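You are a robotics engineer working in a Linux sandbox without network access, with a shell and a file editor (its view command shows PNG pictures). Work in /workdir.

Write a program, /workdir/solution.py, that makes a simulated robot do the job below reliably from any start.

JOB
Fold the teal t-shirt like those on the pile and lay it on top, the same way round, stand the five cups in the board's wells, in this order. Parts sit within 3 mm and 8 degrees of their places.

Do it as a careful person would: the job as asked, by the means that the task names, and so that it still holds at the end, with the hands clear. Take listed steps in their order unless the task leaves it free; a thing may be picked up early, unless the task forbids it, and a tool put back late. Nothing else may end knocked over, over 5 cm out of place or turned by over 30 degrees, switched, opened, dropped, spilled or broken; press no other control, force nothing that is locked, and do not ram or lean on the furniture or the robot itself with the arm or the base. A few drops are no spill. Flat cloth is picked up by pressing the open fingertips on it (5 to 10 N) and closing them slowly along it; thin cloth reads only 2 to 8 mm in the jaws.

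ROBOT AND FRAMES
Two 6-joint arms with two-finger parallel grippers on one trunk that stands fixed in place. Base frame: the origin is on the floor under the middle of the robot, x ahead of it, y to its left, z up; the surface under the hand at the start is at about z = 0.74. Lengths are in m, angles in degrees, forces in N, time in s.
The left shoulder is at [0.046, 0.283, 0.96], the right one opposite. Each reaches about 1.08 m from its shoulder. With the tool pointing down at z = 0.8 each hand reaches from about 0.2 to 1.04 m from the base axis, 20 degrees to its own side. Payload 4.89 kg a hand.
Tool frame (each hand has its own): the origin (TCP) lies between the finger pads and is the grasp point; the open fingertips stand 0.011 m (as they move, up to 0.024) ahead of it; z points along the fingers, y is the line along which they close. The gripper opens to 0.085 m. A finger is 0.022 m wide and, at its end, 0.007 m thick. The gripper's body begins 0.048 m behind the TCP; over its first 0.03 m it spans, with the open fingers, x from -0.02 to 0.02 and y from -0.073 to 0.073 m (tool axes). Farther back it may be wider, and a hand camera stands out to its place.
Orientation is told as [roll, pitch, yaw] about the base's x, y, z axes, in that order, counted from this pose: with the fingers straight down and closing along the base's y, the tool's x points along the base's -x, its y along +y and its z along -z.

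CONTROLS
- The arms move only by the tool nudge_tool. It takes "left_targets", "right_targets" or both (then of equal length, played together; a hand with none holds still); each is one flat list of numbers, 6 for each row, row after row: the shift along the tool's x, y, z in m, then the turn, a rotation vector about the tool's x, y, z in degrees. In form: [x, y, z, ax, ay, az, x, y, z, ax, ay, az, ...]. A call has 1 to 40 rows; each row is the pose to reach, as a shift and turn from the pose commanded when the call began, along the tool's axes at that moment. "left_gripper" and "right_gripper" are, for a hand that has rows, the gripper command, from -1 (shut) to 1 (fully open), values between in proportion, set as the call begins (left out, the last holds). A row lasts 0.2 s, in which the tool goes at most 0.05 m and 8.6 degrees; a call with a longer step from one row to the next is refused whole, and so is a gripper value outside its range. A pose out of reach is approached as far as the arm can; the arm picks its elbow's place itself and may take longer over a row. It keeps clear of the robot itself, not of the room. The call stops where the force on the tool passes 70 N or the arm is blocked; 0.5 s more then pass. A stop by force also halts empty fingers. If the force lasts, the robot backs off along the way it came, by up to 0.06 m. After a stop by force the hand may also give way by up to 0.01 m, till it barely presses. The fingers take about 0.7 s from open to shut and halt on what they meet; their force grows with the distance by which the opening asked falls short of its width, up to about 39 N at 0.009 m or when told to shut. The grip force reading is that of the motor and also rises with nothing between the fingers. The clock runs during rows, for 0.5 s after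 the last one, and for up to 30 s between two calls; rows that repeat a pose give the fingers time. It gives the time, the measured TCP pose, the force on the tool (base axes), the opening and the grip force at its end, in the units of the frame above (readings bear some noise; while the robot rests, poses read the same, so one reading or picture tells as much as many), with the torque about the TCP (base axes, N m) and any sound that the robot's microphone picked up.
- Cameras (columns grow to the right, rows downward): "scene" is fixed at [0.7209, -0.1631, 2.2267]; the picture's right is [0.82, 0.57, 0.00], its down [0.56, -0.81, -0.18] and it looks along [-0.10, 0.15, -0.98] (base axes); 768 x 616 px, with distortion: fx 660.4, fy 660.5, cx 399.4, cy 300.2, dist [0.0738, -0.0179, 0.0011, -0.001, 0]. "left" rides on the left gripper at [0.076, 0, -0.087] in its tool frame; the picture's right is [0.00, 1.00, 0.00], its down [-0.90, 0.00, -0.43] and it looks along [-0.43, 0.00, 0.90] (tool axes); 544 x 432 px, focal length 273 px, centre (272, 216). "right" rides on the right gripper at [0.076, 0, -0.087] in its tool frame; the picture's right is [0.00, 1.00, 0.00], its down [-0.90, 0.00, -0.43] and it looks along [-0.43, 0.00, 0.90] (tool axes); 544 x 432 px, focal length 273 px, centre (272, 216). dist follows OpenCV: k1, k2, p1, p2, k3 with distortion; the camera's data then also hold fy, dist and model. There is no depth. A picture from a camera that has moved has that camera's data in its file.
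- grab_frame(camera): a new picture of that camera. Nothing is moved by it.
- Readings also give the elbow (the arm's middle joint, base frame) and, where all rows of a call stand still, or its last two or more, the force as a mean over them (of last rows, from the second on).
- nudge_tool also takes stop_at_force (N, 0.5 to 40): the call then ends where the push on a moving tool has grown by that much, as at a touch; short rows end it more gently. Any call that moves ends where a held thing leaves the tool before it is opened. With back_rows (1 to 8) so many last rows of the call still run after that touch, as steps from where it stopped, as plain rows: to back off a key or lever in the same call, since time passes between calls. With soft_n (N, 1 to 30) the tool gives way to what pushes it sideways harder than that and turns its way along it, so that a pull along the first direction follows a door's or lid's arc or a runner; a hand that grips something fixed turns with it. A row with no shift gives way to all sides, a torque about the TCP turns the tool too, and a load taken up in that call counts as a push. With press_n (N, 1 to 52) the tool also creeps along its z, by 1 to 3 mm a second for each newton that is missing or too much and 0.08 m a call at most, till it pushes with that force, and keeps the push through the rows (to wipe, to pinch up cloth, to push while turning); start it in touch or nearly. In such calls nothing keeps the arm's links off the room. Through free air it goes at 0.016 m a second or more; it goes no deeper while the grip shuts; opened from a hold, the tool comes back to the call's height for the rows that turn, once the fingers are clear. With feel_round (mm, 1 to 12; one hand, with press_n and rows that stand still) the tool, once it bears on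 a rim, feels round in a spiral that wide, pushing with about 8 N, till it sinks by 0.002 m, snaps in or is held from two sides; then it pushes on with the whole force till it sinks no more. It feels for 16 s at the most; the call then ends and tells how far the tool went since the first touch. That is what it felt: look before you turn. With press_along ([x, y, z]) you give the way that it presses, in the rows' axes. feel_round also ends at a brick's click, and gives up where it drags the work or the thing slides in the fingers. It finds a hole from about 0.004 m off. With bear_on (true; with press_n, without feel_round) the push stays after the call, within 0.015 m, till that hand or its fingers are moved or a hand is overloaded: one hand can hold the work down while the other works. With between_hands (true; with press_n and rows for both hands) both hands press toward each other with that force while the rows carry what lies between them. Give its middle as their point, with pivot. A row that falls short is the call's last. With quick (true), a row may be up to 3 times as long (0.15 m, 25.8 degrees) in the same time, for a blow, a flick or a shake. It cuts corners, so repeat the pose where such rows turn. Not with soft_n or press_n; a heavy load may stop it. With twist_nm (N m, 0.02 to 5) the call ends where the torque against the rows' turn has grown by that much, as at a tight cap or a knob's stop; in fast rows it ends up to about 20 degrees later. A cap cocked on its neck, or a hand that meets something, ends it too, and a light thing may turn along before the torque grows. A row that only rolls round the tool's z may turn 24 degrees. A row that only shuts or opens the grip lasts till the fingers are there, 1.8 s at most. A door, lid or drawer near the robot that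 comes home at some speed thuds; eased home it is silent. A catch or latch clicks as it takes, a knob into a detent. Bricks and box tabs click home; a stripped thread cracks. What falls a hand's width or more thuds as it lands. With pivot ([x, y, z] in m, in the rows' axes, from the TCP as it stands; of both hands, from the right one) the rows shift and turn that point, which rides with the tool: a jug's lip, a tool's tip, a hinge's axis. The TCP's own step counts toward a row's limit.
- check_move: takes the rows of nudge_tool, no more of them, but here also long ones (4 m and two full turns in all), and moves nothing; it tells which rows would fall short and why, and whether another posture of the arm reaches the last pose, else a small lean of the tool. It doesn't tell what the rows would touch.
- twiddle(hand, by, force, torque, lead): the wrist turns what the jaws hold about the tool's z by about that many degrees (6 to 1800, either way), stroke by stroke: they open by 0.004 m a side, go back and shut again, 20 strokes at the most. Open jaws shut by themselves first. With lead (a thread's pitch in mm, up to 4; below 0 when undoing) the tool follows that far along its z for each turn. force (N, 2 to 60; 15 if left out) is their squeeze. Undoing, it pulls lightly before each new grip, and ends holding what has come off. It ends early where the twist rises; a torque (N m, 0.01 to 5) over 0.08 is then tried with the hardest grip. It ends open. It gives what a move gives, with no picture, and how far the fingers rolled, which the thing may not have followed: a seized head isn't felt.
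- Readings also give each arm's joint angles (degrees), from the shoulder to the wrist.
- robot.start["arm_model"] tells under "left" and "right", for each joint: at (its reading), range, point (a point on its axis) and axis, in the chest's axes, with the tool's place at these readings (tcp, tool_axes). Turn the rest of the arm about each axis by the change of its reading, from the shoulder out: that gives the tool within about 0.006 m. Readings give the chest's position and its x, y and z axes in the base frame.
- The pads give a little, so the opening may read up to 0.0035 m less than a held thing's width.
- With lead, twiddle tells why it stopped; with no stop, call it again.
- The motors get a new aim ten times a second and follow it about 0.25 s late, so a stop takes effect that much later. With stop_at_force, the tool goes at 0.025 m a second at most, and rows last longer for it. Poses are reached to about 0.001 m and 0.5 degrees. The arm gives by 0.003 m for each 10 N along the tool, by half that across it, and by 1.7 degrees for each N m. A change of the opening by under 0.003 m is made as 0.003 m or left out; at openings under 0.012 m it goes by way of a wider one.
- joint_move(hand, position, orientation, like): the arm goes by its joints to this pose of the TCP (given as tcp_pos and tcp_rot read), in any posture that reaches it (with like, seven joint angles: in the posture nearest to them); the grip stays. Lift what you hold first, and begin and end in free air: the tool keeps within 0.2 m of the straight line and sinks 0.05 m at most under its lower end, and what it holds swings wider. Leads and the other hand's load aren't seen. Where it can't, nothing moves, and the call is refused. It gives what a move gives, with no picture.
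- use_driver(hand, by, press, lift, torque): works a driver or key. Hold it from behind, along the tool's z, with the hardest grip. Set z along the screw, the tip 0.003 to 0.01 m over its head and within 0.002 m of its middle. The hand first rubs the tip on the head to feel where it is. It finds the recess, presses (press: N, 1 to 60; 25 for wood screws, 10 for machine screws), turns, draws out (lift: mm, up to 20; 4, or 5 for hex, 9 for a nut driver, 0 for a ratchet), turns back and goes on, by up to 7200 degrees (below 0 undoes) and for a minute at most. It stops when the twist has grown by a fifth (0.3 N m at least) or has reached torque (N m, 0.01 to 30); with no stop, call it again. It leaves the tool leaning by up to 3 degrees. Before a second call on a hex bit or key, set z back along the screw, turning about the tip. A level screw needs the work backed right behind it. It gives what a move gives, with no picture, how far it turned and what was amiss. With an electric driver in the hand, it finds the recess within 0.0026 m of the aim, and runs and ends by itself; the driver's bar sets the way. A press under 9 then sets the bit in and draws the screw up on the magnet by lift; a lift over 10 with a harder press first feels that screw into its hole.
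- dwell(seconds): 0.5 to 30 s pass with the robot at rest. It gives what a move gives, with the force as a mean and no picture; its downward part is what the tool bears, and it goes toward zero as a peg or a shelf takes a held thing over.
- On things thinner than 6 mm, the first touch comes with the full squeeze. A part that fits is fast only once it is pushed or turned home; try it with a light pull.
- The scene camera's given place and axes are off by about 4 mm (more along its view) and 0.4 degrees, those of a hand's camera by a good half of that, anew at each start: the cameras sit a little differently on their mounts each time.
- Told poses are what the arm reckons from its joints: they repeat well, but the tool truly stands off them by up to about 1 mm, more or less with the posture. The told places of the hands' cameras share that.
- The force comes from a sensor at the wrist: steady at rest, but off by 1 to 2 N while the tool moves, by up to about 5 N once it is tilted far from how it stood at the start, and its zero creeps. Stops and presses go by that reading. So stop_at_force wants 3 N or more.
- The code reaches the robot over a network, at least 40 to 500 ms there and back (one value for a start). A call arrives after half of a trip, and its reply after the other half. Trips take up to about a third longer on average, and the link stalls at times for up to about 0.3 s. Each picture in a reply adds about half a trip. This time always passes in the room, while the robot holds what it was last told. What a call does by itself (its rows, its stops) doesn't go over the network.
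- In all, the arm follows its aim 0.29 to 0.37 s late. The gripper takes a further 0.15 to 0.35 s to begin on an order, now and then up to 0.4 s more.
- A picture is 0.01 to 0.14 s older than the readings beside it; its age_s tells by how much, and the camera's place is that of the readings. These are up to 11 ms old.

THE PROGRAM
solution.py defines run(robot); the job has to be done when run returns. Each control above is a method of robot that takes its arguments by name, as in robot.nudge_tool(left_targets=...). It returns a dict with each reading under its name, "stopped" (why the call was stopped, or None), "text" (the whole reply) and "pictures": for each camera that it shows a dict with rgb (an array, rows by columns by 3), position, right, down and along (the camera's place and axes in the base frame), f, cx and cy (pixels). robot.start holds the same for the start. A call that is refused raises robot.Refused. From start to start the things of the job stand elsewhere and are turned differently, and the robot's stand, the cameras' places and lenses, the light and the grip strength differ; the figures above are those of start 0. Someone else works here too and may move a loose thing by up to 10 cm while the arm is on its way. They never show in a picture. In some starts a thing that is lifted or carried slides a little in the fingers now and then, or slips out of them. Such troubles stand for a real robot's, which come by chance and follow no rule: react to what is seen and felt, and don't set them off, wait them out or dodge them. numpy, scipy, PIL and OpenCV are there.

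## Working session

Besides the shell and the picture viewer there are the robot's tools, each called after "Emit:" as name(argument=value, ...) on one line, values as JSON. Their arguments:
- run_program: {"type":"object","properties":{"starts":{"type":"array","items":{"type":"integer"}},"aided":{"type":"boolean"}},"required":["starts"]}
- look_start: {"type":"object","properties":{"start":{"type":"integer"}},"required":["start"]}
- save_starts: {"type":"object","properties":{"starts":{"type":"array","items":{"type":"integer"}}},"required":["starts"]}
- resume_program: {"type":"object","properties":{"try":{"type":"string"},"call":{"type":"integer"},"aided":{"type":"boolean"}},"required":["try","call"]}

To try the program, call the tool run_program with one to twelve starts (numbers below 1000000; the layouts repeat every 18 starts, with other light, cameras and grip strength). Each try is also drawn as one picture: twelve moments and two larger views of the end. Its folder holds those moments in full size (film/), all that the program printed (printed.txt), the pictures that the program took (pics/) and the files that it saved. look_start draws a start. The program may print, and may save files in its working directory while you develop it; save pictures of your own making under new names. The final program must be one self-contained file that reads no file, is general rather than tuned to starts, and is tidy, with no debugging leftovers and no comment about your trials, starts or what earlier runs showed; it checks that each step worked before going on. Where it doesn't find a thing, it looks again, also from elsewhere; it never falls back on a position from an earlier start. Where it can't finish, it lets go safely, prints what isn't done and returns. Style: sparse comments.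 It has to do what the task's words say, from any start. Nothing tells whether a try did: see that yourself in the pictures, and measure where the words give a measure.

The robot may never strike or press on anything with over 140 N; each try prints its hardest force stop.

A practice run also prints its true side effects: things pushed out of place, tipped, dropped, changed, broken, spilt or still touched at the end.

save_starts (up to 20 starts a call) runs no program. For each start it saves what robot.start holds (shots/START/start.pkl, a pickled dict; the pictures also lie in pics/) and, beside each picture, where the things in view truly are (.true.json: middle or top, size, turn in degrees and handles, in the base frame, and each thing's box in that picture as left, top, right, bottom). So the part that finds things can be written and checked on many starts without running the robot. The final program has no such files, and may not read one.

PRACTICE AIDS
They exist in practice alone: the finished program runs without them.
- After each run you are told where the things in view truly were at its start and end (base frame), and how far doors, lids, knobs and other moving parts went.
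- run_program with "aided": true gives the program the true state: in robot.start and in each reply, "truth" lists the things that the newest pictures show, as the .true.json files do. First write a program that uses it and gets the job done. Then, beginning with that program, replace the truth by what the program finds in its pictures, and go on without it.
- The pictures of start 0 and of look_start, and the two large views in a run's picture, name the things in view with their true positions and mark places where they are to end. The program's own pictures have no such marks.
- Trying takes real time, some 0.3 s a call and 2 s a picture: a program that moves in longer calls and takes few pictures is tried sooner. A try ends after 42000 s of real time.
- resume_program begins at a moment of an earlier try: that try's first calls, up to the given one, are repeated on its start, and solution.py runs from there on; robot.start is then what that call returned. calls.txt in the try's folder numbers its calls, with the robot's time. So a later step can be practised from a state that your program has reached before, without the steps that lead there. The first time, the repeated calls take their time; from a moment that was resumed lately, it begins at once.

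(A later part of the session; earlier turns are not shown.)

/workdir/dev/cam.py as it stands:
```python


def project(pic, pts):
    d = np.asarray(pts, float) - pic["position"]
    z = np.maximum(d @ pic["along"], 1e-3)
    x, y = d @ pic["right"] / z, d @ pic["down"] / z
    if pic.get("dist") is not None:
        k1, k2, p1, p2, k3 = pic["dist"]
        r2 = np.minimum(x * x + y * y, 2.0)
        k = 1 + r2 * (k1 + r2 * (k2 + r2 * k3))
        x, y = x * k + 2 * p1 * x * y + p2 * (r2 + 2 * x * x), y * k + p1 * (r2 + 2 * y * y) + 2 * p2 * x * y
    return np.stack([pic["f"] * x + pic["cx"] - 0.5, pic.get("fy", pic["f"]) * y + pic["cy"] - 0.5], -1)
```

```bash
cd /workdir; cat src/e_cups.py; cat dev/t_cups.py
```

```text
# Cups

CUP_OPEN, CUP_SQUEEZE, GRIP_HEIGHT, HOVER = 0.048, 0.02, 0.0095, 0.085


def cup_pose(spot, yaw, z=TABLE, lean=0.0):
    """The pose of a hand on the plinth of a cup that stands at this spot and height."""
    return at_tip(np.array([*spot[:2], z + GRIP_HEIGHT]), tool(yaw, lean))


class Cups:
    def __init__(self, rig, scene):
        self.rig, self.scene = rig, scene

    def grip_yaw(self, side, cup, lean=0.0):
        """The best of the four ways to take a plinth, and the room that it leaves."""
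        others = [other for other in self.scene.obstacles(cup) if apart(other, cup) < 0.25]
        ways = []
        for yaw in wrap(cup[2] + np.arange(0, 360, 90)):
            poses = [cup_pose(cup, yaw, TABLE + up, lean) for up in (0, HOVER)]
            if abs(yaw) <= 135 and reaches(side, poses):
                ways.append((min([0.012] + [room(poses, CUP_OPEN, other) for other in others]) - 2e-5 * abs(yaw), yaw))
        return max(ways, default=(-1, 0))[::-1]

    def holds(self, side):
        return 0.0215 < self.rig.width(side) < 0.04

    def check_hold(self, side):
        if not self.holds(side):
            raise Trouble("a cup slipped out of the fingers")
        if abs(self.rig.width(side) - self.held_width) > 0.0006:
            raise Trouble("a cup slid in the fingers")

    def lower(self, side, pose, step=0.0012):
        """Sink toward the pose until something is met; tells whether it was."""
        return bool(self.rig.go({side: pose}, step=step, stop_at_force=4))

    def let_go(self, side):
        self.rig.grip([side], CUP_OPEN)
        self.rig.shift([side], HOVER * UP)

    def pick(self, side, cup, lean=0.0):
        rig, scene = self.rig, self.scene
        yaw, _ = self.grip_yaw(side, cup, lean)
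        for _ in range(4):
            rig.travel({side: cup_pose(cup, yaw, TABLE + HOVER, lean)}, CUP_OPEN)
            seen = find_cups(rig.look(side), lambda spot: apart(spot, cup) < 0.03)
            if not seen:
                raise Trouble("a cup is no longer where it was")
            found = seen[0][0]
            scene.cups = [other for other in scene.cups if apart(other, cup) > 0.028] + [found]
            aimed = apart(found, cup) < 0.006 and abs(wrap(found[2] - yaw, 90)) < 15
            cup, yaw = found, yaw + wrap(found[2] - yaw, 90) if aimed else self.grip_yaw(side, found, lean)[0]
            if aimed:
                break
        rig.go({side: cup_pose(cup, yaw, TABLE + 0.062, lean)}, hold=1)
        if self.lower(side, cup_pose(cup, yaw, TABLE, lean), 0.005):
            raise Trouble("the fingers met something on the way to a cup")
        rig.grip([side], CUP_SQUEEZE)
        self.held_width = rig.width(side)
        if not self.holds(side):
            raise Trouble("the fingers missed a cup")
        scene.cups.pop()
        rig.shift([side], HOVER * UP, step=0.025)
        self.check_hold(side)

    def set_down(self, side, spot):
        """Stand the held cup on the table, however far it hangs out of the fingers."""
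        there = np.array([*spot[:2], 0.0])
        yaw, _ = self.grip_yaw(side, there)
        R = spin(z=yaw - tilt_and_yaw(self.rig.aim[side][1])[2]) @ self.rig.aim[side][1]

        def at(height):
            return at_tip(np.array([*spot[:2], TABLE + GRIP_HEIGHT + height]), R)

        self.rig.travel({side: at(0.05)}, gently=True)
        if not self.holds(side):
            raise Trouble("a cup slipped out of the fingers")
        slid = abs(self.rig.width(side) - self.held_width) > 0.0006
        if slid or not self.lower(side, at(0.009), 0.004):
            self.lower(side, at(-0.004))
        self.let_go(side)
        self.scene.cups.append(there)
        return there

    def clear_away(self, in_the_way):
        """Move aside the cups that would be hit."""
        for cup in [cup for cup in self.scene.cups if in_the_way(cup, 0.0)]:
            spot = self.scene.free_spot(cup, cup, lambda spot: not in_the_way(spot, 0.02))
            self.pick("right", cup)
            self.set_down("right", spot)

    def empty_wells(self):
        rig, scene = self.rig, self.scene
        if scene.board is not None:
            rig.travel({"left": lookout("left", scene.board, 0.3, wrap(scene.board[2] + 90, 180))}, OPEN)
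        view = rig.look("left")
        board, score = find_board([view])
        if score < 0.3:
            raise Trouble("the board is not in sight")
        board[2] = scene.board[2] + wrap(board[2] - scene.board[2], 180)
        empty = [i for i in range(5) if felt_shows(view, well_at(board, i)) > 0.7]
        scene.board = fit_wells(view, board, empty)[0] if len(empty) > 1 else board
        return empty

    def seat(self, empty, lean):
        """Stand the cup in the left hand in the farthest empty well."""
        rig, scene = self.rig, self.scene
        i = max(empty)
        well = well_at(scene.board, i)

        def over(z, off=(0, 0)):
            return cup_pose(place(well, off), well[2], z, lean)

        rig.travel({"left": over(TABLE + HOVER)}, gently=True)
        self.check_hold("left")
        board, score = fit_wells(rig.look("left", holding=True), scene.board, [j for j in empty if i - j < 3])
        print("seat", i, np.round(well_at(board, i) - well, 4), round(score, 2))
        if score < 0.2 or apart(well_at(board, i), well) > 0.008:
            raise Trouble("the board is no longer where it was")
        well[:2] = well_at(board, i)[:2]
        rig.go({"left": over(TABLE + 0.07)}, hold=1)
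        if self.lower("left", over(WELL_RIM + 0.005), 0.005):
            raise Trouble("a cup met something on the way to its well")
        for off in 0.0014 * np.array([(0, 0), (1, 0), (-1, 0), (0, 1), (0, -1), (2, 0), (-2, 0)]):
            rig.go({"left": over(WELL_RIM + 0.004, off)}, hold=1)
            self.lower("left", over(WELL_FLOOR - 0.003, off))
            depth = over(WELL_RIM)[0][2] - rig.pose("left")[0][2]
            print("  depth", off, round(depth, 4), rig.last["left_ft_force"], rig.width("left"))
            self.check_hold("left")
            if depth > 0.0035:
                return self.let_go("left")
            rig.go({"left": over(WELL_RIM + 0.004, off)})
        raise Trouble("a cup would not sink into its well")

    def fill_one(self, empty):
        rig, scene = self.rig, self.scene
        if not scene.cups:
            raise Trouble("no loose cup is in sight")
        well = well_at(scene.board, max(empty))
        lean = next((a for a in (0, 12) if reaches("left", [cup_pose(well, well[2], TABLE + HOVER, a)])), 24)
        cup = max(scene.cups, key=lambda c: self.grip_yaw("right", c)[1] + 0.002 * c[1])
        if cup[1] < -0.25 or self.grip_yaw("left", cup, lean)[1] < 0.004:
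            self.pick("right", cup)
            cup = self.set_down("right", scene.free_spot(scene.middle, cup))
        rig.park("right")
        self.pick("left", cup, lean)
        self.seat(empty, lean)

    def recover(self):
        """Put down what is held, then look for the cups anew."""
        rig, scene = self.rig, self.scene
        for side in SIDES:
            rig.go({side: raised(side, rig.aim[side])})
            if self.holds(side):
                self.set_down(side, scene.free_spot(scene.middle, None))
        for views in scene.tour():
            scene.cups = scene.loose_cups(views)
            print("  cups", np.round(scene.cups, 3))
            if len(scene.cups) >= self.left_to_do:
                break

    def fill_wells(self):
        for _ in range(9):
            try:
                empty = self.empty_wells()
                self.left_to_do = len(empty)
                if not empty:
                    return
                self.fill_one(empty)
            except Trouble as trouble:
                print(self.rig.last["time_s"], trouble, self.rig.width("left"), self.rig.width("right"), self.rig.last["stopped"])
                self.recover()
        print("not every cup is in a well")


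def truth_of(rig, name):
    return [t for t in rig.last.get("truth", []) if t["name"] == name]

def run(robot):
    rig = Rig(robot)
    scene = Scene(rig)
    scene.survey()
    cups = Cups(rig, scene)
    scene.middle = scene.shirt[:2] + (-0.015, 0.17)
    scene.free_spot = lambda wish, cup: wish
    cups.fill_wells()
    rig.last = robot.grab_frame(camera="left")
    b = truth_of(rig, "prize board")[0]
    B = (*b["centre"][:2], b["yaw"] + 90)
    print([(*np.round(local(B, c["centre"]) * 1000).astype(int).tolist(), c["centre"][2]) for c in truth_of(rig, "prize cup")])
```

```bash
cd /workdir; cat dev/base.py dev/x.py dev/x2.py; for f in e3 e4 e10; do echo "### $f"; cat dev/$f.py; done; cat t9.py tv.py lay.py; ls runs
```

```text
import numpy as np
import cv2
from scipy.spatial.transform import Rotation as Rot

DOWN = np.diag([-1.0, 1.0, -1.0])
UP = np.array([0.0, 0.0, 1.0])
SIDES = ("left", "right")


def rotv(v):
    return Rot.from_rotvec(np.asarray(v, float), degrees=True).as_matrix()


def vec_of(R):
    return Rot.from_matrix(R).as_rotvec(degrees=True)


def unit(v):
    v = np.asarray(v, float)
    return v / np.linalg.norm(v)


def heading(deg):
    return np.array([np.cos(np.radians(deg)), np.sin(np.radians(deg)), 0.0])


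def tool(yaw=0.0, lean=0.0):
    """Fingers down, turned by yaw, then tipped about their closing line so that they point ahead."""
    return rotv([0, 0, yaw]) @ rotv([0, -lean, 0]) @ DOWN


def blend(a, b, t):
    return a[0] + t * (b[0] - a[0]), a[1] @ rotv(t * vec_of(a[1].T @ b[1]))


class Rig:
    def __init__(self, robot):
        self.robot = robot
        self.last = robot.start
        self.aim = {s: self.pose(s) for s in SIDES}

    def pose(self, side):
        rpy = self.last[side + "_tcp_rot"]
        return (np.array(self.last[side + "_tcp_pos"], float),
                Rot.from_euler("xyz", rpy, degrees=True).as_matrix() @ DOWN)

    def width(self, side):
        return self.last[side + "_gripper_width"]

    def force(self, side):
        return np.array(self.last[side + "_ft_force"], float)

    def send(self, rows, grip=None, **opts):
        args = dict(opts)
        for side, poses in rows.items():
            p0, R0 = self.aim[side]
            args[side + "_targets"] = [float(x) for p, R in poses for x in (*(R0.T @ (p - p0)), *vec_of(R0.T @ R))]
            if grip and side in grip:
                args[side + "_gripper"] = float(np.clip(grip[side] / 0.0425 - 1, -1, 1))
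        self.last = self.robot.nudge_tool(**args)
        for side, poses in rows.items():
            p, R = self.pose(side)
            off = np.linalg.norm(p - poses[-1][0])
            self.aim[side] = (p, R) if self.last["stopped"] or "press_n" in opts or off > 0.008 else poses[-1]
        return self.last["stopped"]

    def follow(self, paths, step=0.045, turn=8.0, grip=None, hold=0, **opts):
        """Run the hands through equally long lists of poses."""
        rows = {s: [] for s in paths}
        prev = {s: self.aim[s] for s in paths}
        for k in range(len(next(iter(paths.values())))):
            n = 1
            for s in paths:
                a, b = prev[s], paths[s][k]
                n = max(n, np.linalg.norm(b[0] - a[0]) / step, np.linalg.norm(vec_of(a[1].T @ b[1])) / turn)
            n = int(np.ceil(n))
            for s in paths:
                rows[s] += [blend(prev[s], paths[s][k], (i + 1) / n) for i in range(n)]
                prev[s] = paths[s][k]
        for s in paths:
            rows[s] += [prev[s]] * hold
        for i in range(0, len(next(iter(rows.values()))), 40):
            stopped = self.send({s: r[i:i + 40] for s, r in rows.items()}, grip if i == 0 else None, **opts)
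            if stopped:
                return stopped
        return None

    def go(self, side, p, R=None, grip=None, **opts):
        R = self.aim[side][1] if R is None else R
        return self.follow({side: [(np.array(p, float), R)]}, grip=None if grip is None else {side: grip}, **opts)

    def look(self, camera):
        return self.robot.grab_frame(camera=camera)["pictures"][camera]
import time
T0=time.time()
def st(g,tag,*ss):
    r=g.last
    for s in ss: print(f"{tag} {s[0]}: t={r['time_s']} p={r[s+'_tcp_pos']} rot={r[s+'_tcp_rot']} F={r[s+'_ft_force']} w={r[s+'_gripper_width']} gf={r[s+'_grasp_force']} stop={(r['stopped'] or '')[:150]} wall={time.time()-T0:.0f}",flush=True)
def shirt_truth(r):
    return [t for t in r['truth'] if t['name']=='teal t-shirt'][0]
def at_tip(tip,R):
    low=0.011*abs(R[2,0])
    return (np.array(tip,float)-0.024*R[:,2]+low*UP,R)
def check(g,paths):
    args={}
    for side,poses in paths.items():
        p0,R0=g.aim[side]
        args[side+"_targets"]=[float(x) for p,R in poses for x in (*(R0.T@(p-p0)),*vec_of(R0.T@R))]
    return g.robot.check_move(**args)['text']
PARK={'left':(np.array([0.45,0.45,1.0]),tool()),'right':(np.array([0.45,-0.45,1.0]),tool())}
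def log(*a): print(*a,file=LOG,flush=True)
def pinch(g,spots,w=0.028):
    g.follow({s:[at_tip(t+[0,0,0.05],R),at_tip(t+[0,0,0.008],R)] for s,(t,R) in spots.items()},grip={s:w for s in spots})
    al=[float(x) for x in unit(sum(-R[2] for t,R in spots.values()))]
    g.follow({s:[at_tip(t+[0,0,0.000],R)] for s,(t,R) in spots.items()},press_n=7,press_along=al); st(g,'press',*spots)
    g.follow({s:[g.aim[s]] for s in spots},press_n=7,press_along=al,grip={s:0.0 for s in spots}); st(g,'shut',*spots)
def arc(a,b,h,R0,R1,n=10,zend=0.012):
    out=[]
    for k in range(1,n+1):
        t=k/n; c=(1-np.cos(np.pi*t))/2
        out.append(at_tip(a+(b-a)*c+UP*(h*np.sin(np.pi*t)+zend*t),blend((a,R0),(a,R1),t)[1]))
    return out
def away(g):
    g.follow({s:[(g.aim[s][0]+[0,0,0.05],g.aim[s][1]),PARK[s]] for s in SIDES},step=0.14,turn=24,quick=True)
    r=g.robot.grab_frame(camera='scene'); t=shirt_truth(r); print({k:t[k] for k in ('own_corners','neck','top_z')}); return t
def pitched(az,pitch):
    return rotv([0,0,az])@rotv([0,-pitch,0])@tool(90)
def tipy(tip,R): return (np.array(tip,float)-0.024*R[:,2],R)
def final_looks(g):
    away(g)
    g.follow({'right':[(np.array([0.76,-0.29,0.97]),tool(0,0))]},step=0.1,turn=20,quick=True,grip={'right':0.085})
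    g.look('right')
### e3
def log(*a): print(*a,file=LOG,flush=True)
def pinch(g,spots,w=0.028):
    g.follow({s:[at_tip(t+[0,0,0.05],R),at_tip(t+[0,0,0.008],R)] for s,(t,R) in spots.items()},grip={s:w for s in spots})
    al=[float(x) for x in unit(sum(-R[2] for t,R in spots.values()))]
    g.follow({s:[at_tip(t+[0,0,0.000],R)] for s,(t,R) in spots.items()},press_n=7,press_along=al); st(g,'press',*spots)
    g.follow({s:[g.aim[s]] for s in spots},press_n=7,press_along=al,grip={s:0.0 for s in spots}); st(g,'shut',*spots)
def arc(a,b,h,R0,R1,n=10,zend=0.012):
    out=[]
    for k in range(1,n+1):
        t=k/n; c=(1-np.cos(np.pi*t))/2
        out.append(at_tip(a+(b-a)*c+UP*(h*np.sin(np.pi*t)+zend*t),blend((a,R0),(a,R1),t)[1]))
    return out
def away(g):
    g.follow({s:[(g.aim[s][0]+[0,0,0.05],g.aim[s][1]),PARK[s]] for s in SIDES},step=0.14,turn=24,quick=True)
    r=g.robot.grab_frame(camera='scene'); t=shirt_truth(r); print({k:t[k] for k in ('own_corners','neck','top_z')}); return t
def side(g,m,N,tip,hemc,var):
    own,oth=('left','right') if m>0 else ('right','left')
    w=0.028; line=N[1]+m*(0.094+w/2-0.002)
    a={own:np.array([hemc[0]-0.03,hemc[1]-m*(0.003+w/2),0.742]),oth:np.array([tip[0]+0.004,tip[1]-m*(0.010+w/2),0.742])}
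    R0={own:tool(0,25),oth:tool(m*var['yaw0'],32)}
    R1={own:rotv([m*var['roll']*0.5,0,0])@tool(0,25),oth:rotv([m*var['roll'],0,0])@tool(m*var['yaw1'],25)}
    pinch(g,{s:(a[s],R0[s]) for s in a},w)
    paths={}
    for s in a:
        d=abs(a[s][1]-line); b=a[s]-[0,m*(2*d-0.008),0]
        paths[s]=arc(a[s],b,0.7*d,R0[s],R1[s])
    g.follow(paths); st(g,'end',*a)
    for s in a: g.look(s)
    g.follow({s:[g.aim[s]] for s in a},grip={s:0.02 for s in a},hold=1)
    if var['wipe']:
        g.follow({s:[(g.aim[s][0]+[0,-m*0.035,0.002],g.aim[s][1])] for s in a},step=0.012)
    return away(g)
def run(robot):
    g=Rig(robot)
    t=shirt_truth(robot.start)
    var=dict(yaw0=30,yaw1=-10,roll=30,wipe=True) if t['neck'][1]>0.02 else dict(yaw0=10,yaw1=0,roll=0,wipe=False)
    c=t['own_corners']
    t=side(g,1,t['neck'],c[3],c[0],var)
    c=t['own_corners']
    t=side(g,-1,t['neck'],c[2],c[1],var)
### e4
def run(robot):
    g=Rig(robot)
    az=-5.8; e=heading(az); n=heading(az+90)
    C=np.array([0.510,0.094,0.744])
    a={'left':C+0.066*n,'right':C-0.066*n}
    R={'left':tool(az-90,20),'right':tool(az+90,20)}
    g.follow({s:[at_tip(a[s]+[0,0,0.10],R[s])] for s in a},step=0.1,turn=20,quick=True)
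    pinch(g,{s:(a[s],R[s]) for s in a},0.04)
    for s in a: g.look(s)
    paths={s:arc(a[s],a[s]+0.35*e,0.13,R[s],R[s],n=14,zend=0.025) for s in a}
    g.follow({s:p[:7] for s,p in paths.items()}); st(g,'mid',*a)
    for s in a: g.look(s)
    g.follow({s:p[7:10] for s,p in paths.items()})
    for s in a: g.look(s)
    g.follow({s:p[10:] for s,p in paths.items()}); st(g,'end',*a)
    for s in a: g.look(s)
    g.follow({s:[g.aim[s]] for s in a},grip={s:0.025 for s in a},hold=1)
    g.follow({s:[(g.aim[s][0]+0.04*e,g.aim[s][1])] for s in a},step=0.012)
    away(g)
    g.follow({'right':[(np.array([0.6,0.05,0.92]),tool(0,0))]},step=0.1,turn=20,quick=True,grip={'right':0.085})
    g.look('right')
    g.follow({'right':[(np.array([0.76,-0.13,0.86]),tool(90,25))]},step=0.1,turn=20,quick=True)
    g.look('right')
### e10
def corner(az,m,pitch,lean):
    return rotv([0,0,az])@rotv([0,-pitch,0])@tool(-m*90,lean)
M={'left':1,'right':-1}
def run(robot):
    g=Rig(robot)
    az=-4; e=heading(az); n=heading(az+90); w=0.038
    F=np.array([0.708,0.076,0.742])
    R={s:corner(az,M[s],16,30) for s in SIDES}
    a={s:F+e*(w/2-0.005)+UP*0.006+M[s]*0.045*n for s in SIDES}
    g.follow({s:[at_tip(a[s]+UP*0.08,R[s])] for s in a},step=0.1,turn=20,quick=True,grip={s:w for s in a})
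    g.follow({s:[at_tip(a[s]+UP*0.016,R[s])] for s in a})
    al=[float(x) for x in unit(sum(-R[s][2] for s in a))]
    g.follow({s:[at_tip(a[s]+UP*0.003,R[s])] for s in a},press_n=7,press_along=al); st(g,'press',*a)
    g.follow({s:[g.aim[s]] for s in a},press_n=7,press_along=al,grip={s:0 for s in a}); st(g,'shut',*a)
    for s in a: g.look(s)
    def both(pts):
        return {s:[tipy(c+M[s]*0.049*heading(z+90),corner(z,M[s],p,30)) for c,z,p in pts] for s in SIDES}
    A=F+e*0.014
    g.follow(both([(A+e*0.01+UP*0.05,az,16),(A+e*0.05+UP*0.13,az,16),(A+e*0.11+UP*0.21,az,25),(A+e*0.13+UP*0.28,az,35)])); st(g,'up',*a)
    for s in a: g.look(s)
    pz=-8; pe=heading(pz); N=np.array([0.709,-0.287,0.783])
    pts=[(N+pe*x+UP*z,pz,p) for x,z,p in [(0.12,0.245,50),(0.19,0.235,60),(0.19,0.20,60),(0.17,0.16,60),(0.12,0.11,55),(0.06,0.055,50),(0.03,0.03,45),(0.012,0.016,45)]]
    P=both(pts)
    for s in a: print(s,[round(posture(s,*q)['span'],3) for q in P[s]],[round(posture(s,*q)['wrist1'][2],3) for q in P[s]])
    print(check(g,P)[:400])
    g.follow({s:P[s][:3] for s in a}); st(g,'touch',*a)
    for s in a: g.look(s)
    g.follow({s:P[s][3:] for s in a},step=0.03); st(g,'down',*a)
    for s in a: g.look(s)
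    g.follow({s:[g.aim[s]] for s in a},grip={s:0.022 for s in a},hold=1)
    g.follow({s:[(g.aim[s][0]-0.035*pe+0.015*UP,g.aim[s][1])] for s in a},step=0.015)
    final_looks(g)
from tv import *
import pickle
S=pickle.load(open('v/shifts.pkl','rb')); Ls=layouts()
ec=[]
for k,l in Ls.items():
    R_=views(l['dir'],'right',S[k,'right']); v=R_[4]; tcp,R=v.hand
    c,y=min(l['cups'],key=lambda c:apart(c[0],tcp))
    f=find_cups(v,lambda s:apart(s,c)<.03)[0]; d=R.T@np.array([*(f[0][:2]-c[:2]),0])*1000
    ec.append([-d[0],d[1],wrap(f[0][2]-y,90),f[1]])
    cups=distinct(sum([find_cups(v) for v in R_[1:3]],[]))
    err=[min(apart(f[0],t) for f in cups)*1000 for t,y in l['cups']]
    if len(cups)!=5 or max(err)>5 or any(f[2] for f in cups) or cups[-1][1]<.6: print(k,[(round(f[1],2),f[2]) for f in cups],np.round(err).astype(int))
print(np.mean(ec,0).round(2),np.std(ec,0).round(2),np.min(ec,0).round(2))
for f in ['runs/019_start36/pics/057_left.png',sorted(glob.glob('runs/019_start37/pics/*_left.png'))[-1],'runs/018_start5/pics/184_left.png']+[sorted(glob.glob(f'runs/019_start{n}/pics/*_left.png'))[-1] for n in (38,40,42,43,44)]:
    p=load(f); v=View(p,hand_of(p),np.zeros(3),.085); b,s=find_board([v])
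    print(f[5:],b.round(3),round(s,2),[(round(float(felt_shows(v,well_at(b,i))),1),round(float(bowl_shows(v,well_at(b,i))),2)) for i in range(5)])
    if '37' in f or '40' in f: print([(c.round(3),round(s,2),l) for c,s,l in find_cups(v)])
import sys,time
from top import load
from lay import layouts
import glob
exec(open('src/a_geom.py').read()); exec(open('src/b_view.py').read())
def hand_of(p):
    A=np.array([[0,1,0],[-.903,0,-.4297],[-.4297,0,.903]]).T
    R=np.array([p['right'],p['down'],p['along']]).T@A.T
    R=Rotation.from_matrix(R).as_matrix()
    return p['position']-R@[0.076,0,-0.0863],R
def views(d,side,shift=np.zeros(3)):
    out=[]
    for f in sorted(glob.glob(f'{d}/pics/*_{side}.png')):
        p=load(f); out.append(View(p,hand_of(p),shift,0.085))
    return out
import json,glob,numpy as np
def layouts():
    L={}
    for k in range(18):
        d=glob.glob(f'/workdir/runs/01[34]_start{18+k}')[0]
        T=json.load(open(d+'/truth.json'))
        def uniq(name):
            out=[]
            for t in T:
                if t['name']==name and all(np.linalg.norm(np.subtract(t['centre'],o['centre']))>0.004 for o in out): out.append(t)
            return out
        top=max(uniq('folded teal t-shirt'),key=lambda t:t['centre'][2])
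        b=uniq('prize board')[0]
        L[k]=dict(dir=d,neck=np.array(uniq('teal t-shirt')[0]['neck']),pile=np.array(top['centre']),pile_az=top['yaw']+90,board=np.array(b['centre']),board_az=b['yaw']+90,cups=[(np.array(c['centre']),c['yaw']) for c in uniq('prize cup')])
    return L
if __name__=='__main__':
    import cv2
    ims=[]
    for k,l in layouts().items():
        s=330; im=np.full((int(.85*s),int(1.4*s*.75),3),255,np.uint8)
        s=s*.75; im=np.full((int(.85*s),int(1.4*s),3),255,np.uint8)
        px=lambda p:(int((0.7-p[1])*s),int((1.2-p[0])*s))
        def poly(c,az,pts,col):
            a=np.radians(az); e=np.array([np.cos(a),np.sin(a)]); n=np.array([-e[1],e[0]])
            cv2.polylines(im,[np.array([px(c[:2]+u*e+v*n) for u,v in pts])],True,col,1,cv2.LINE_AA)
        h=[(-.02,.052),(.02,.14),(.088,.254),(.178,.2),(.162,.166),(.435,.166)]
        poly(l['neck'],0,h+[(u,-v) for u,v in h[::-1]],(128,128,0))
        poly(l['pile'],l['pile_az'],[(.114,.094),(.114,-.094),(-.114,-.094),(-.114,.094)],(128,128,0))
        poly(l['board'],l['board_az'],[(.137,.027),(.137,-.027),(-.137,-.027),(-.137,.027)],(0,0,200))
        for c,y in l['cups']: poly(c,y,[(.015,.015),(.015,-.015),(-.015,-.015),(-.015,.015)],(0,0,0))
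        cv2.circle(im,px([.06,.42]),int(1.09*s),(255,0,0),1); cv2.circle(im,px([.06,-.42]),int(1.09*s),(0,180,0),1)
        a=np.radians(l['pile_az']); e=np.array([np.cos(a),np.sin(a)]); n=np.array([-e[1],e[0]])
        q=l['pile'][:2]+.085*e+.047*n; cv2.circle(im,px(q),3,(255,0,0),-1)
        d=np.linalg.norm(q-[.06,.42])-1.09; d0=np.linalg.norm(l['pile'][:2]-.10*e+.047*n-[.06,.42])-1.09
        cv2.putText(im,f'{k} d={d:.3f} end={d0:.3f}',(2,12),0,.45,(0,0,0),1); ims.append(im)
    cv2.imwrite('v/b.jpg',np.vstack([np.hstack(ims[i:i+3]) for i in range(0,18,3)]),[1,90])
002_start10
003_start1
004_start1
004_start17
004_start5
005_start1
005_start5
006_start5
007_start5
008_start5
009_start5
010_start5
011_start5
012_start14
012_start7
012_start9
013_start18
013_start19
013_start20
013_start21
013_start22
013_start23
013_start24
013_start25
013_start26
014_start27
014_start28
014_start29
014_start30
014_start31
014_start32
014_start33
014_start34
014_start35
015_start5
016_start4
017_start11
017_start5
018_start11
018_start5
019_start36
019_start37
019_start38
019_start39
019_start40
019_start42
019_start43
019_start44
```

```bash
cd /workdir; python3 lay.py; cat mont.py top.py
```

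```text
import sys,cv2,numpy as np,glob
# usage: mont.py out cols height files...
out,cols,h=sys.argv[1],int(sys.argv[2]),int(sys.argv[3])
fs=[]
for a in sys.argv[4:]: fs+=sorted(glob.glob(a))
ims=[]
for f in fs:
    im=cv2.imread(f); im=cv2.resize(im,(int(h*1.255),h),interpolation=cv2.INTER_AREA) if abs(im.shape[1]/im.shape[0]-1.255)<.05 else cv2.resize(im,(int(h*im.shape[1]/im.shape[0]),h),interpolation=cv2.INTER_AREA)
    p=f.split('/'); cv2.putText(im,(p[1].split('_')[-1]+' ' if len(p)>2 else '')+p[-1][:-4],(4,14),0,0.5,(0,255,255),1); ims.append(im)
W=max(i.shape[1] for i in ims)
ims=[np.pad(i,((0,0),(0,W-i.shape[1]),(0,0))) for i in ims]
while len(ims)%cols: ims.append(np.zeros_like(ims[0]))
cv2.imwrite(out,np.vstack([np.hstack(ims[i:i+cols]) for i in range(0,len(ims),cols)]),[1,90])
# usage: top.py out cols x0 x1 y0 y1 px_per_m files...   (top views; x up, y left; 5 cm ticks)
import sys,json,glob,numpy as np,cv2
exec(open('/workdir/dev/cam.py').read())
def load(f):
    p={k:(np.array(v) if isinstance(v,list) else v) for k,v in json.load(open(f[:-4]+'.json')).items()}
    p['rgb']=cv2.imread(f)[...,::-1].copy(); return p
def topview(p,x0,x1,y0,y1,s,z=0.745):
    xs=x1-(np.arange(int((x1-x0)*s))+.5)/s; ys=y1-(np.arange(int((y1-y0)*s))+.5)/s
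    X,Y=np.meshgrid(xs,ys,indexing='ij'); uv=project(p,np.stack([X,Y,X*0+z],-1)).astype(np.float32)
    im=cv2.remap(p['rgb'][...,::-1].copy(),uv[...,0],uv[...,1],cv2.INTER_CUBIC)
    im=(255*(im/255.)**0.75).astype(np.uint8)
    for x in np.arange(np.ceil(x0*20)/20,x1,.05):
        for y in np.arange(np.ceil(y0*20)/20,y1,.05): cv2.circle(im,(int((y1-y)*s),int((x1-x)*s)),1,(0,0,255),-1)
        if round(x*20)%2==0: cv2.putText(im,f'{x:.1f}',(0,int((x1-x)*s)+4),0,.35,(0,0,255),1)
    for y in np.arange(np.ceil(y0*10)/10,y1,.1): cv2.putText(im,f'{y:.1f}',(int((y1-y)*s)-10,im.shape[0]-3),0,.35,(0,0,255),1)
    return im
if __name__=='__main__':
    import os; Z=float(os.environ.get("Z",.745)); out,cols=sys.argv[1],int(sys.argv[2]); a=list(map(float,sys.argv[3:8])); ims=[]
    for g in sys.argv[8:]:
        for f in sorted(glob.glob(g)):
            im=topview(load(f),*a,z=Z); q=f.split('/'); cv2.putText(im,q[1].split('_')[-1]+' '+q[-1][:-4],(30,14),0,.5,(255,0,0),1); ims.append(im)
    while len(ims)%cols: ims.append(np.zeros_like(ims[0]))
    cv2.imwrite(out,np.vstack([np.hstack(ims[i:i+cols]) for i in range(0,len(ims),cols)]),[1,90])
```

View /workdir/v/b.jpg

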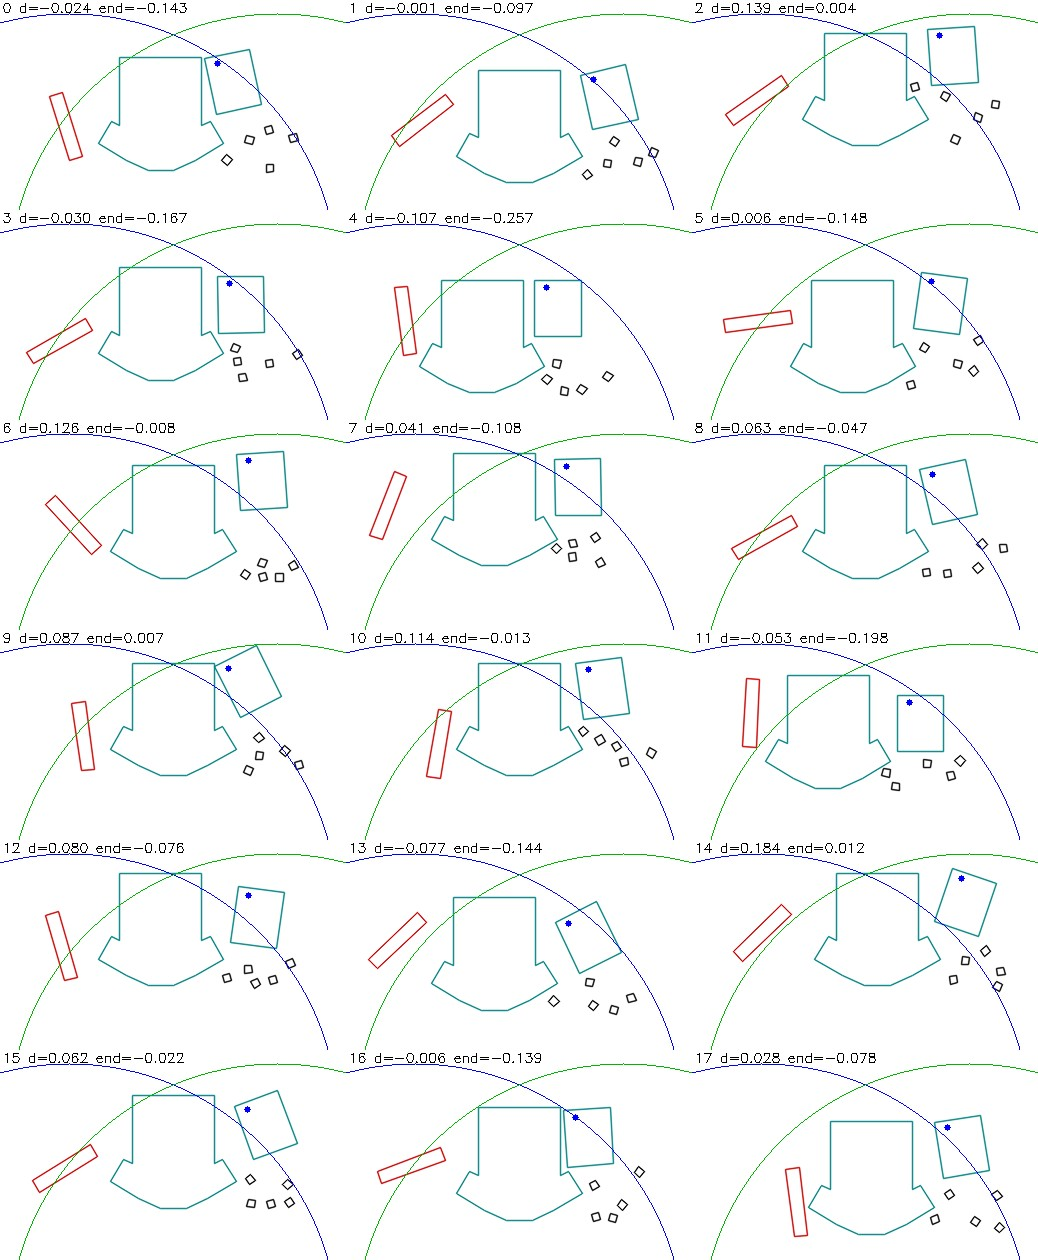

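```bash
cd /workdir; ls runs/015_start5 runs/015_start5/pics runs/015_start5/film; cat runs/015_start5/calls.txt | cut -c1-150; python3 mont.py v/a.jpg 3 400 start0/pics/000_scene.png 'runs/015_start5/pics/*' | head
```

```text
runs/015_start5:
calls.txt
film
film.png
pics
printed.txt
solution.py

runs/015_start5/film:
00_58s.png
01_58s.png
02_58s.png
03_63s.png
04_70s.png
05_70s.png
06_77s.png
07_77s.png
08_83s.png
09_83s.png
10_83s.png
11_86s.png

runs/015_start5/pics:
051_scene.json
051_scene.png
057_left.json
057_left.png
058_right.json
058_right.png
061_left.json
061_left.png
062_right.json
062_right.png
065_left.json
065_left.png
066_right.json
066_right.png
069_left.json
069_left.png
070_right.json
070_right.png
075_scene.json
075_scene.png
077_right.json
077_right.png
1 3.2 s nudge_tool
2 4.3 s nudge_tool
3 7.5 s nudge_tool
4 10.3 s nudge_tool
5 10.5 s grab_frame
6 10.8 s grab_frame
7 12.5 s nudge_tool
8 13.9 s nudge_tool
9 16.2 s nudge_tool
10 16.3 s grab_frame
11 20.5 s nudge_tool
12 21.6 s nudge_tool
13 24.0 s nudge_tool
14 26.9 s nudge_tool
15 27.0 s grab_frame
16 27.3 s grab_frame
17 29.1 s nudge_tool
18 30.5 s nudge_tool
19 32.6 s nudge_tool
20 32.8 s grab_frame
21 35.0 s nudge_tool
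22 36.4 s nudge_tool
23 37.5 s nudge_tool
24 43.3 s nudge_tool
25 43.5 s grab_frame
26 43.8 s grab_frame
27 46.1 s nudge_tool
28 46.3 s grab_frame
29 46.6 s grab_frame
30 48.1 s nudge_tool
31 48.3 s grab_frame
32 48.5 s grab_frame
33 50.4 s nudge_tool
34 50.6 s grab_frame
35 50.9 s grab_frame
36 52.8 s nudge_tool
37 54.4 s nudge_tool
38 57.6 s nudge_tool
39 57.8 s grab_frame
40 60.9 s nudge_tool
41 63.1 s nudge_tool
42 64.1 s nudge_tool
43 66.6 s nudge_tool
44 66.8 s grab_frame
45 67.0 s grab_frame
46 69.6 s nudge_tool
47 69.8 s grab_frame
48 70.0 s grab_frame
49 70.3 s check_move
50 73.5 s nudge_tool
51 73.7 s grab_frame
52 74.0 s grab_frame
53 77.1 s nudge_tool
54 77.3 s grab_frame
55 77.6 s grab_frame
56 79.5 s nudge_tool
57 80.9 s nudge_tool
58 83.3 s nudge_tool
59 83.5 s grab_frame
60 86.2 s nudge_tool
61 86.3 s grab_frameTraceback (most recent call last):
  File "/workdir/mont.py", line 8, in <module>
    im=cv2.imread(f); im=cv2.resize(im,(int(h*1.255),h),interpolation=cv2.INTER_AREA) if abs(im.shape[1]/im.shape[0]-1.255)<.05 else cv2.resize(im,(int(h*im.shape[1]/im.shape[0]),h),interpolation=cv2.INTER_AREA)
                                                                                             ^^^^^^^^
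AttributeError: 'NoneType' object has no attribute 'shape'
```

```bash
cd /workdir; python3 mont.py v/a.jpg 3 380 'runs/015_start5/pics/06[1-9]*.png' 'runs/015_start5/pics/07*.png' runs/006_start5/pics/0[4-9]*_right.png; cat runs/015_start5/printed.txt | cut -c1-400; cat start0/pics/000_scene.true.json 2>/dev/null | head -c 3000; ls start0/pics shots | head -30
```

```text
press l: t=64.1 p=[0.7203, 0.1324, 0.7735] rot=[18.4, -28.4, -103.1] F=[-0.9, -0.7, -0.8] w=0.0376 gf=0.0 stop= wall=27
press r: t=64.1 p=[0.7138, 0.0189, 0.774] rot=[-18.0, -28.7, 94.9] F=[1.2, -1.2, 0.7] w=0.0384 gf=0.0 stop= wall=27
shut l: t=66.6 p=[0.7219, 0.1321, 0.7729] rot=[18.6, -28.5, -103.2] F=[-3.1, 0.0, 7.3] w=0.0064 gf=33.8 stop= wall=63
shut r: t=66.6 p=[0.7147, 0.0193, 0.7726] rot=[-18.4, -28.9, 95.1] F=[0.9, 0.2, 6.2] w=0.0061 gf=33.8 stop= wall=63
up l: t=69.6 p=[0.8445, 0.1266, 1.0356] rot=[38.3, -24.5, -112.3] F=[0.0, -3.2, -1.9] w=0.0061 gf=33.8 stop= wall=113
up r: t=69.6 p=[0.8357, 0.006, 1.0353] rot=[-38.6, -24.4, 104.0] F=[1.8, 2.0, -0.2] w=0.0056 gf=33.5 stop= wall=113
left [np.float64(0.751), np.float64(0.797), np.float64(0.794), np.float64(0.775), np.float64(0.735), np.float64(0.691), np.float64(0.672), np.float64(0.659)] [np.float64(1.094), np.float64(1.043), np.float64(1.008), np.float64(0.968), np.float64(0.939), np.float64(0.904), np.float64(0.898), np.float64(0.884)]
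right [np.float64(0.504), np.float64(0.554), np.float64(0.549), np.float64(0.526), np.float64(0.478), np.float64(0.423), np.float64(0.4), np.float64(0.383)] [np.float64(1.104), np.float64(1.049), np.float64(1.014), np.float64(0.975), np.float64(0.947), np.float64(0.915), np.float64(0.912), np.float64(0.899)]
every row is in reach
touch l: t=73.5 p=[0.8873, -0.2524, 0.9896] rot=[62.9, -14.9, -124.6] F=[0.4, -3.9, -2.1] w=0.0061 gf=34.1 stop= wall=179
touch r: t=73.5 p=[0.8701, -0.3725, 0.9907] rot=[-63.3, -14.3, 108.4] F=[1.7, 2.3, 0.7] w=0.0056 gf=33.3 stop= wall=179
down l: t=77.1 p=[0.7138, -0.2269, 0.8108] rot=[49.2, -20.9, -120.4] F=[0.5, -4.5, -0.9] w=0.0061 gf=33.9 stop= wall=247
down r: t=77.1 p=[0.6974, -0.3472, 0.8117] rot=[-49.2, -20.7, 104.1] F=[2.7, 2.0, 1.5] w=0.0056 gf=34.1 stop= wall=247
{'own_corners': [[0.91, -0.29, 0.791], [0.886, -0.373, 0.792], [0.853, -0.314, 0.786], [0.837, -0.345, 0.8]], 'neck': [0.908, -0.326, 0.789], 'top_z': 0.813}
shots:
0
1
10
11
12
13
14
15
16
17
2
3
4
5
6
7
8
9

start0/pics:
000_left.json
000_left.png
000_right.json
000_right.png
000_scene.json
000_scene.png
```

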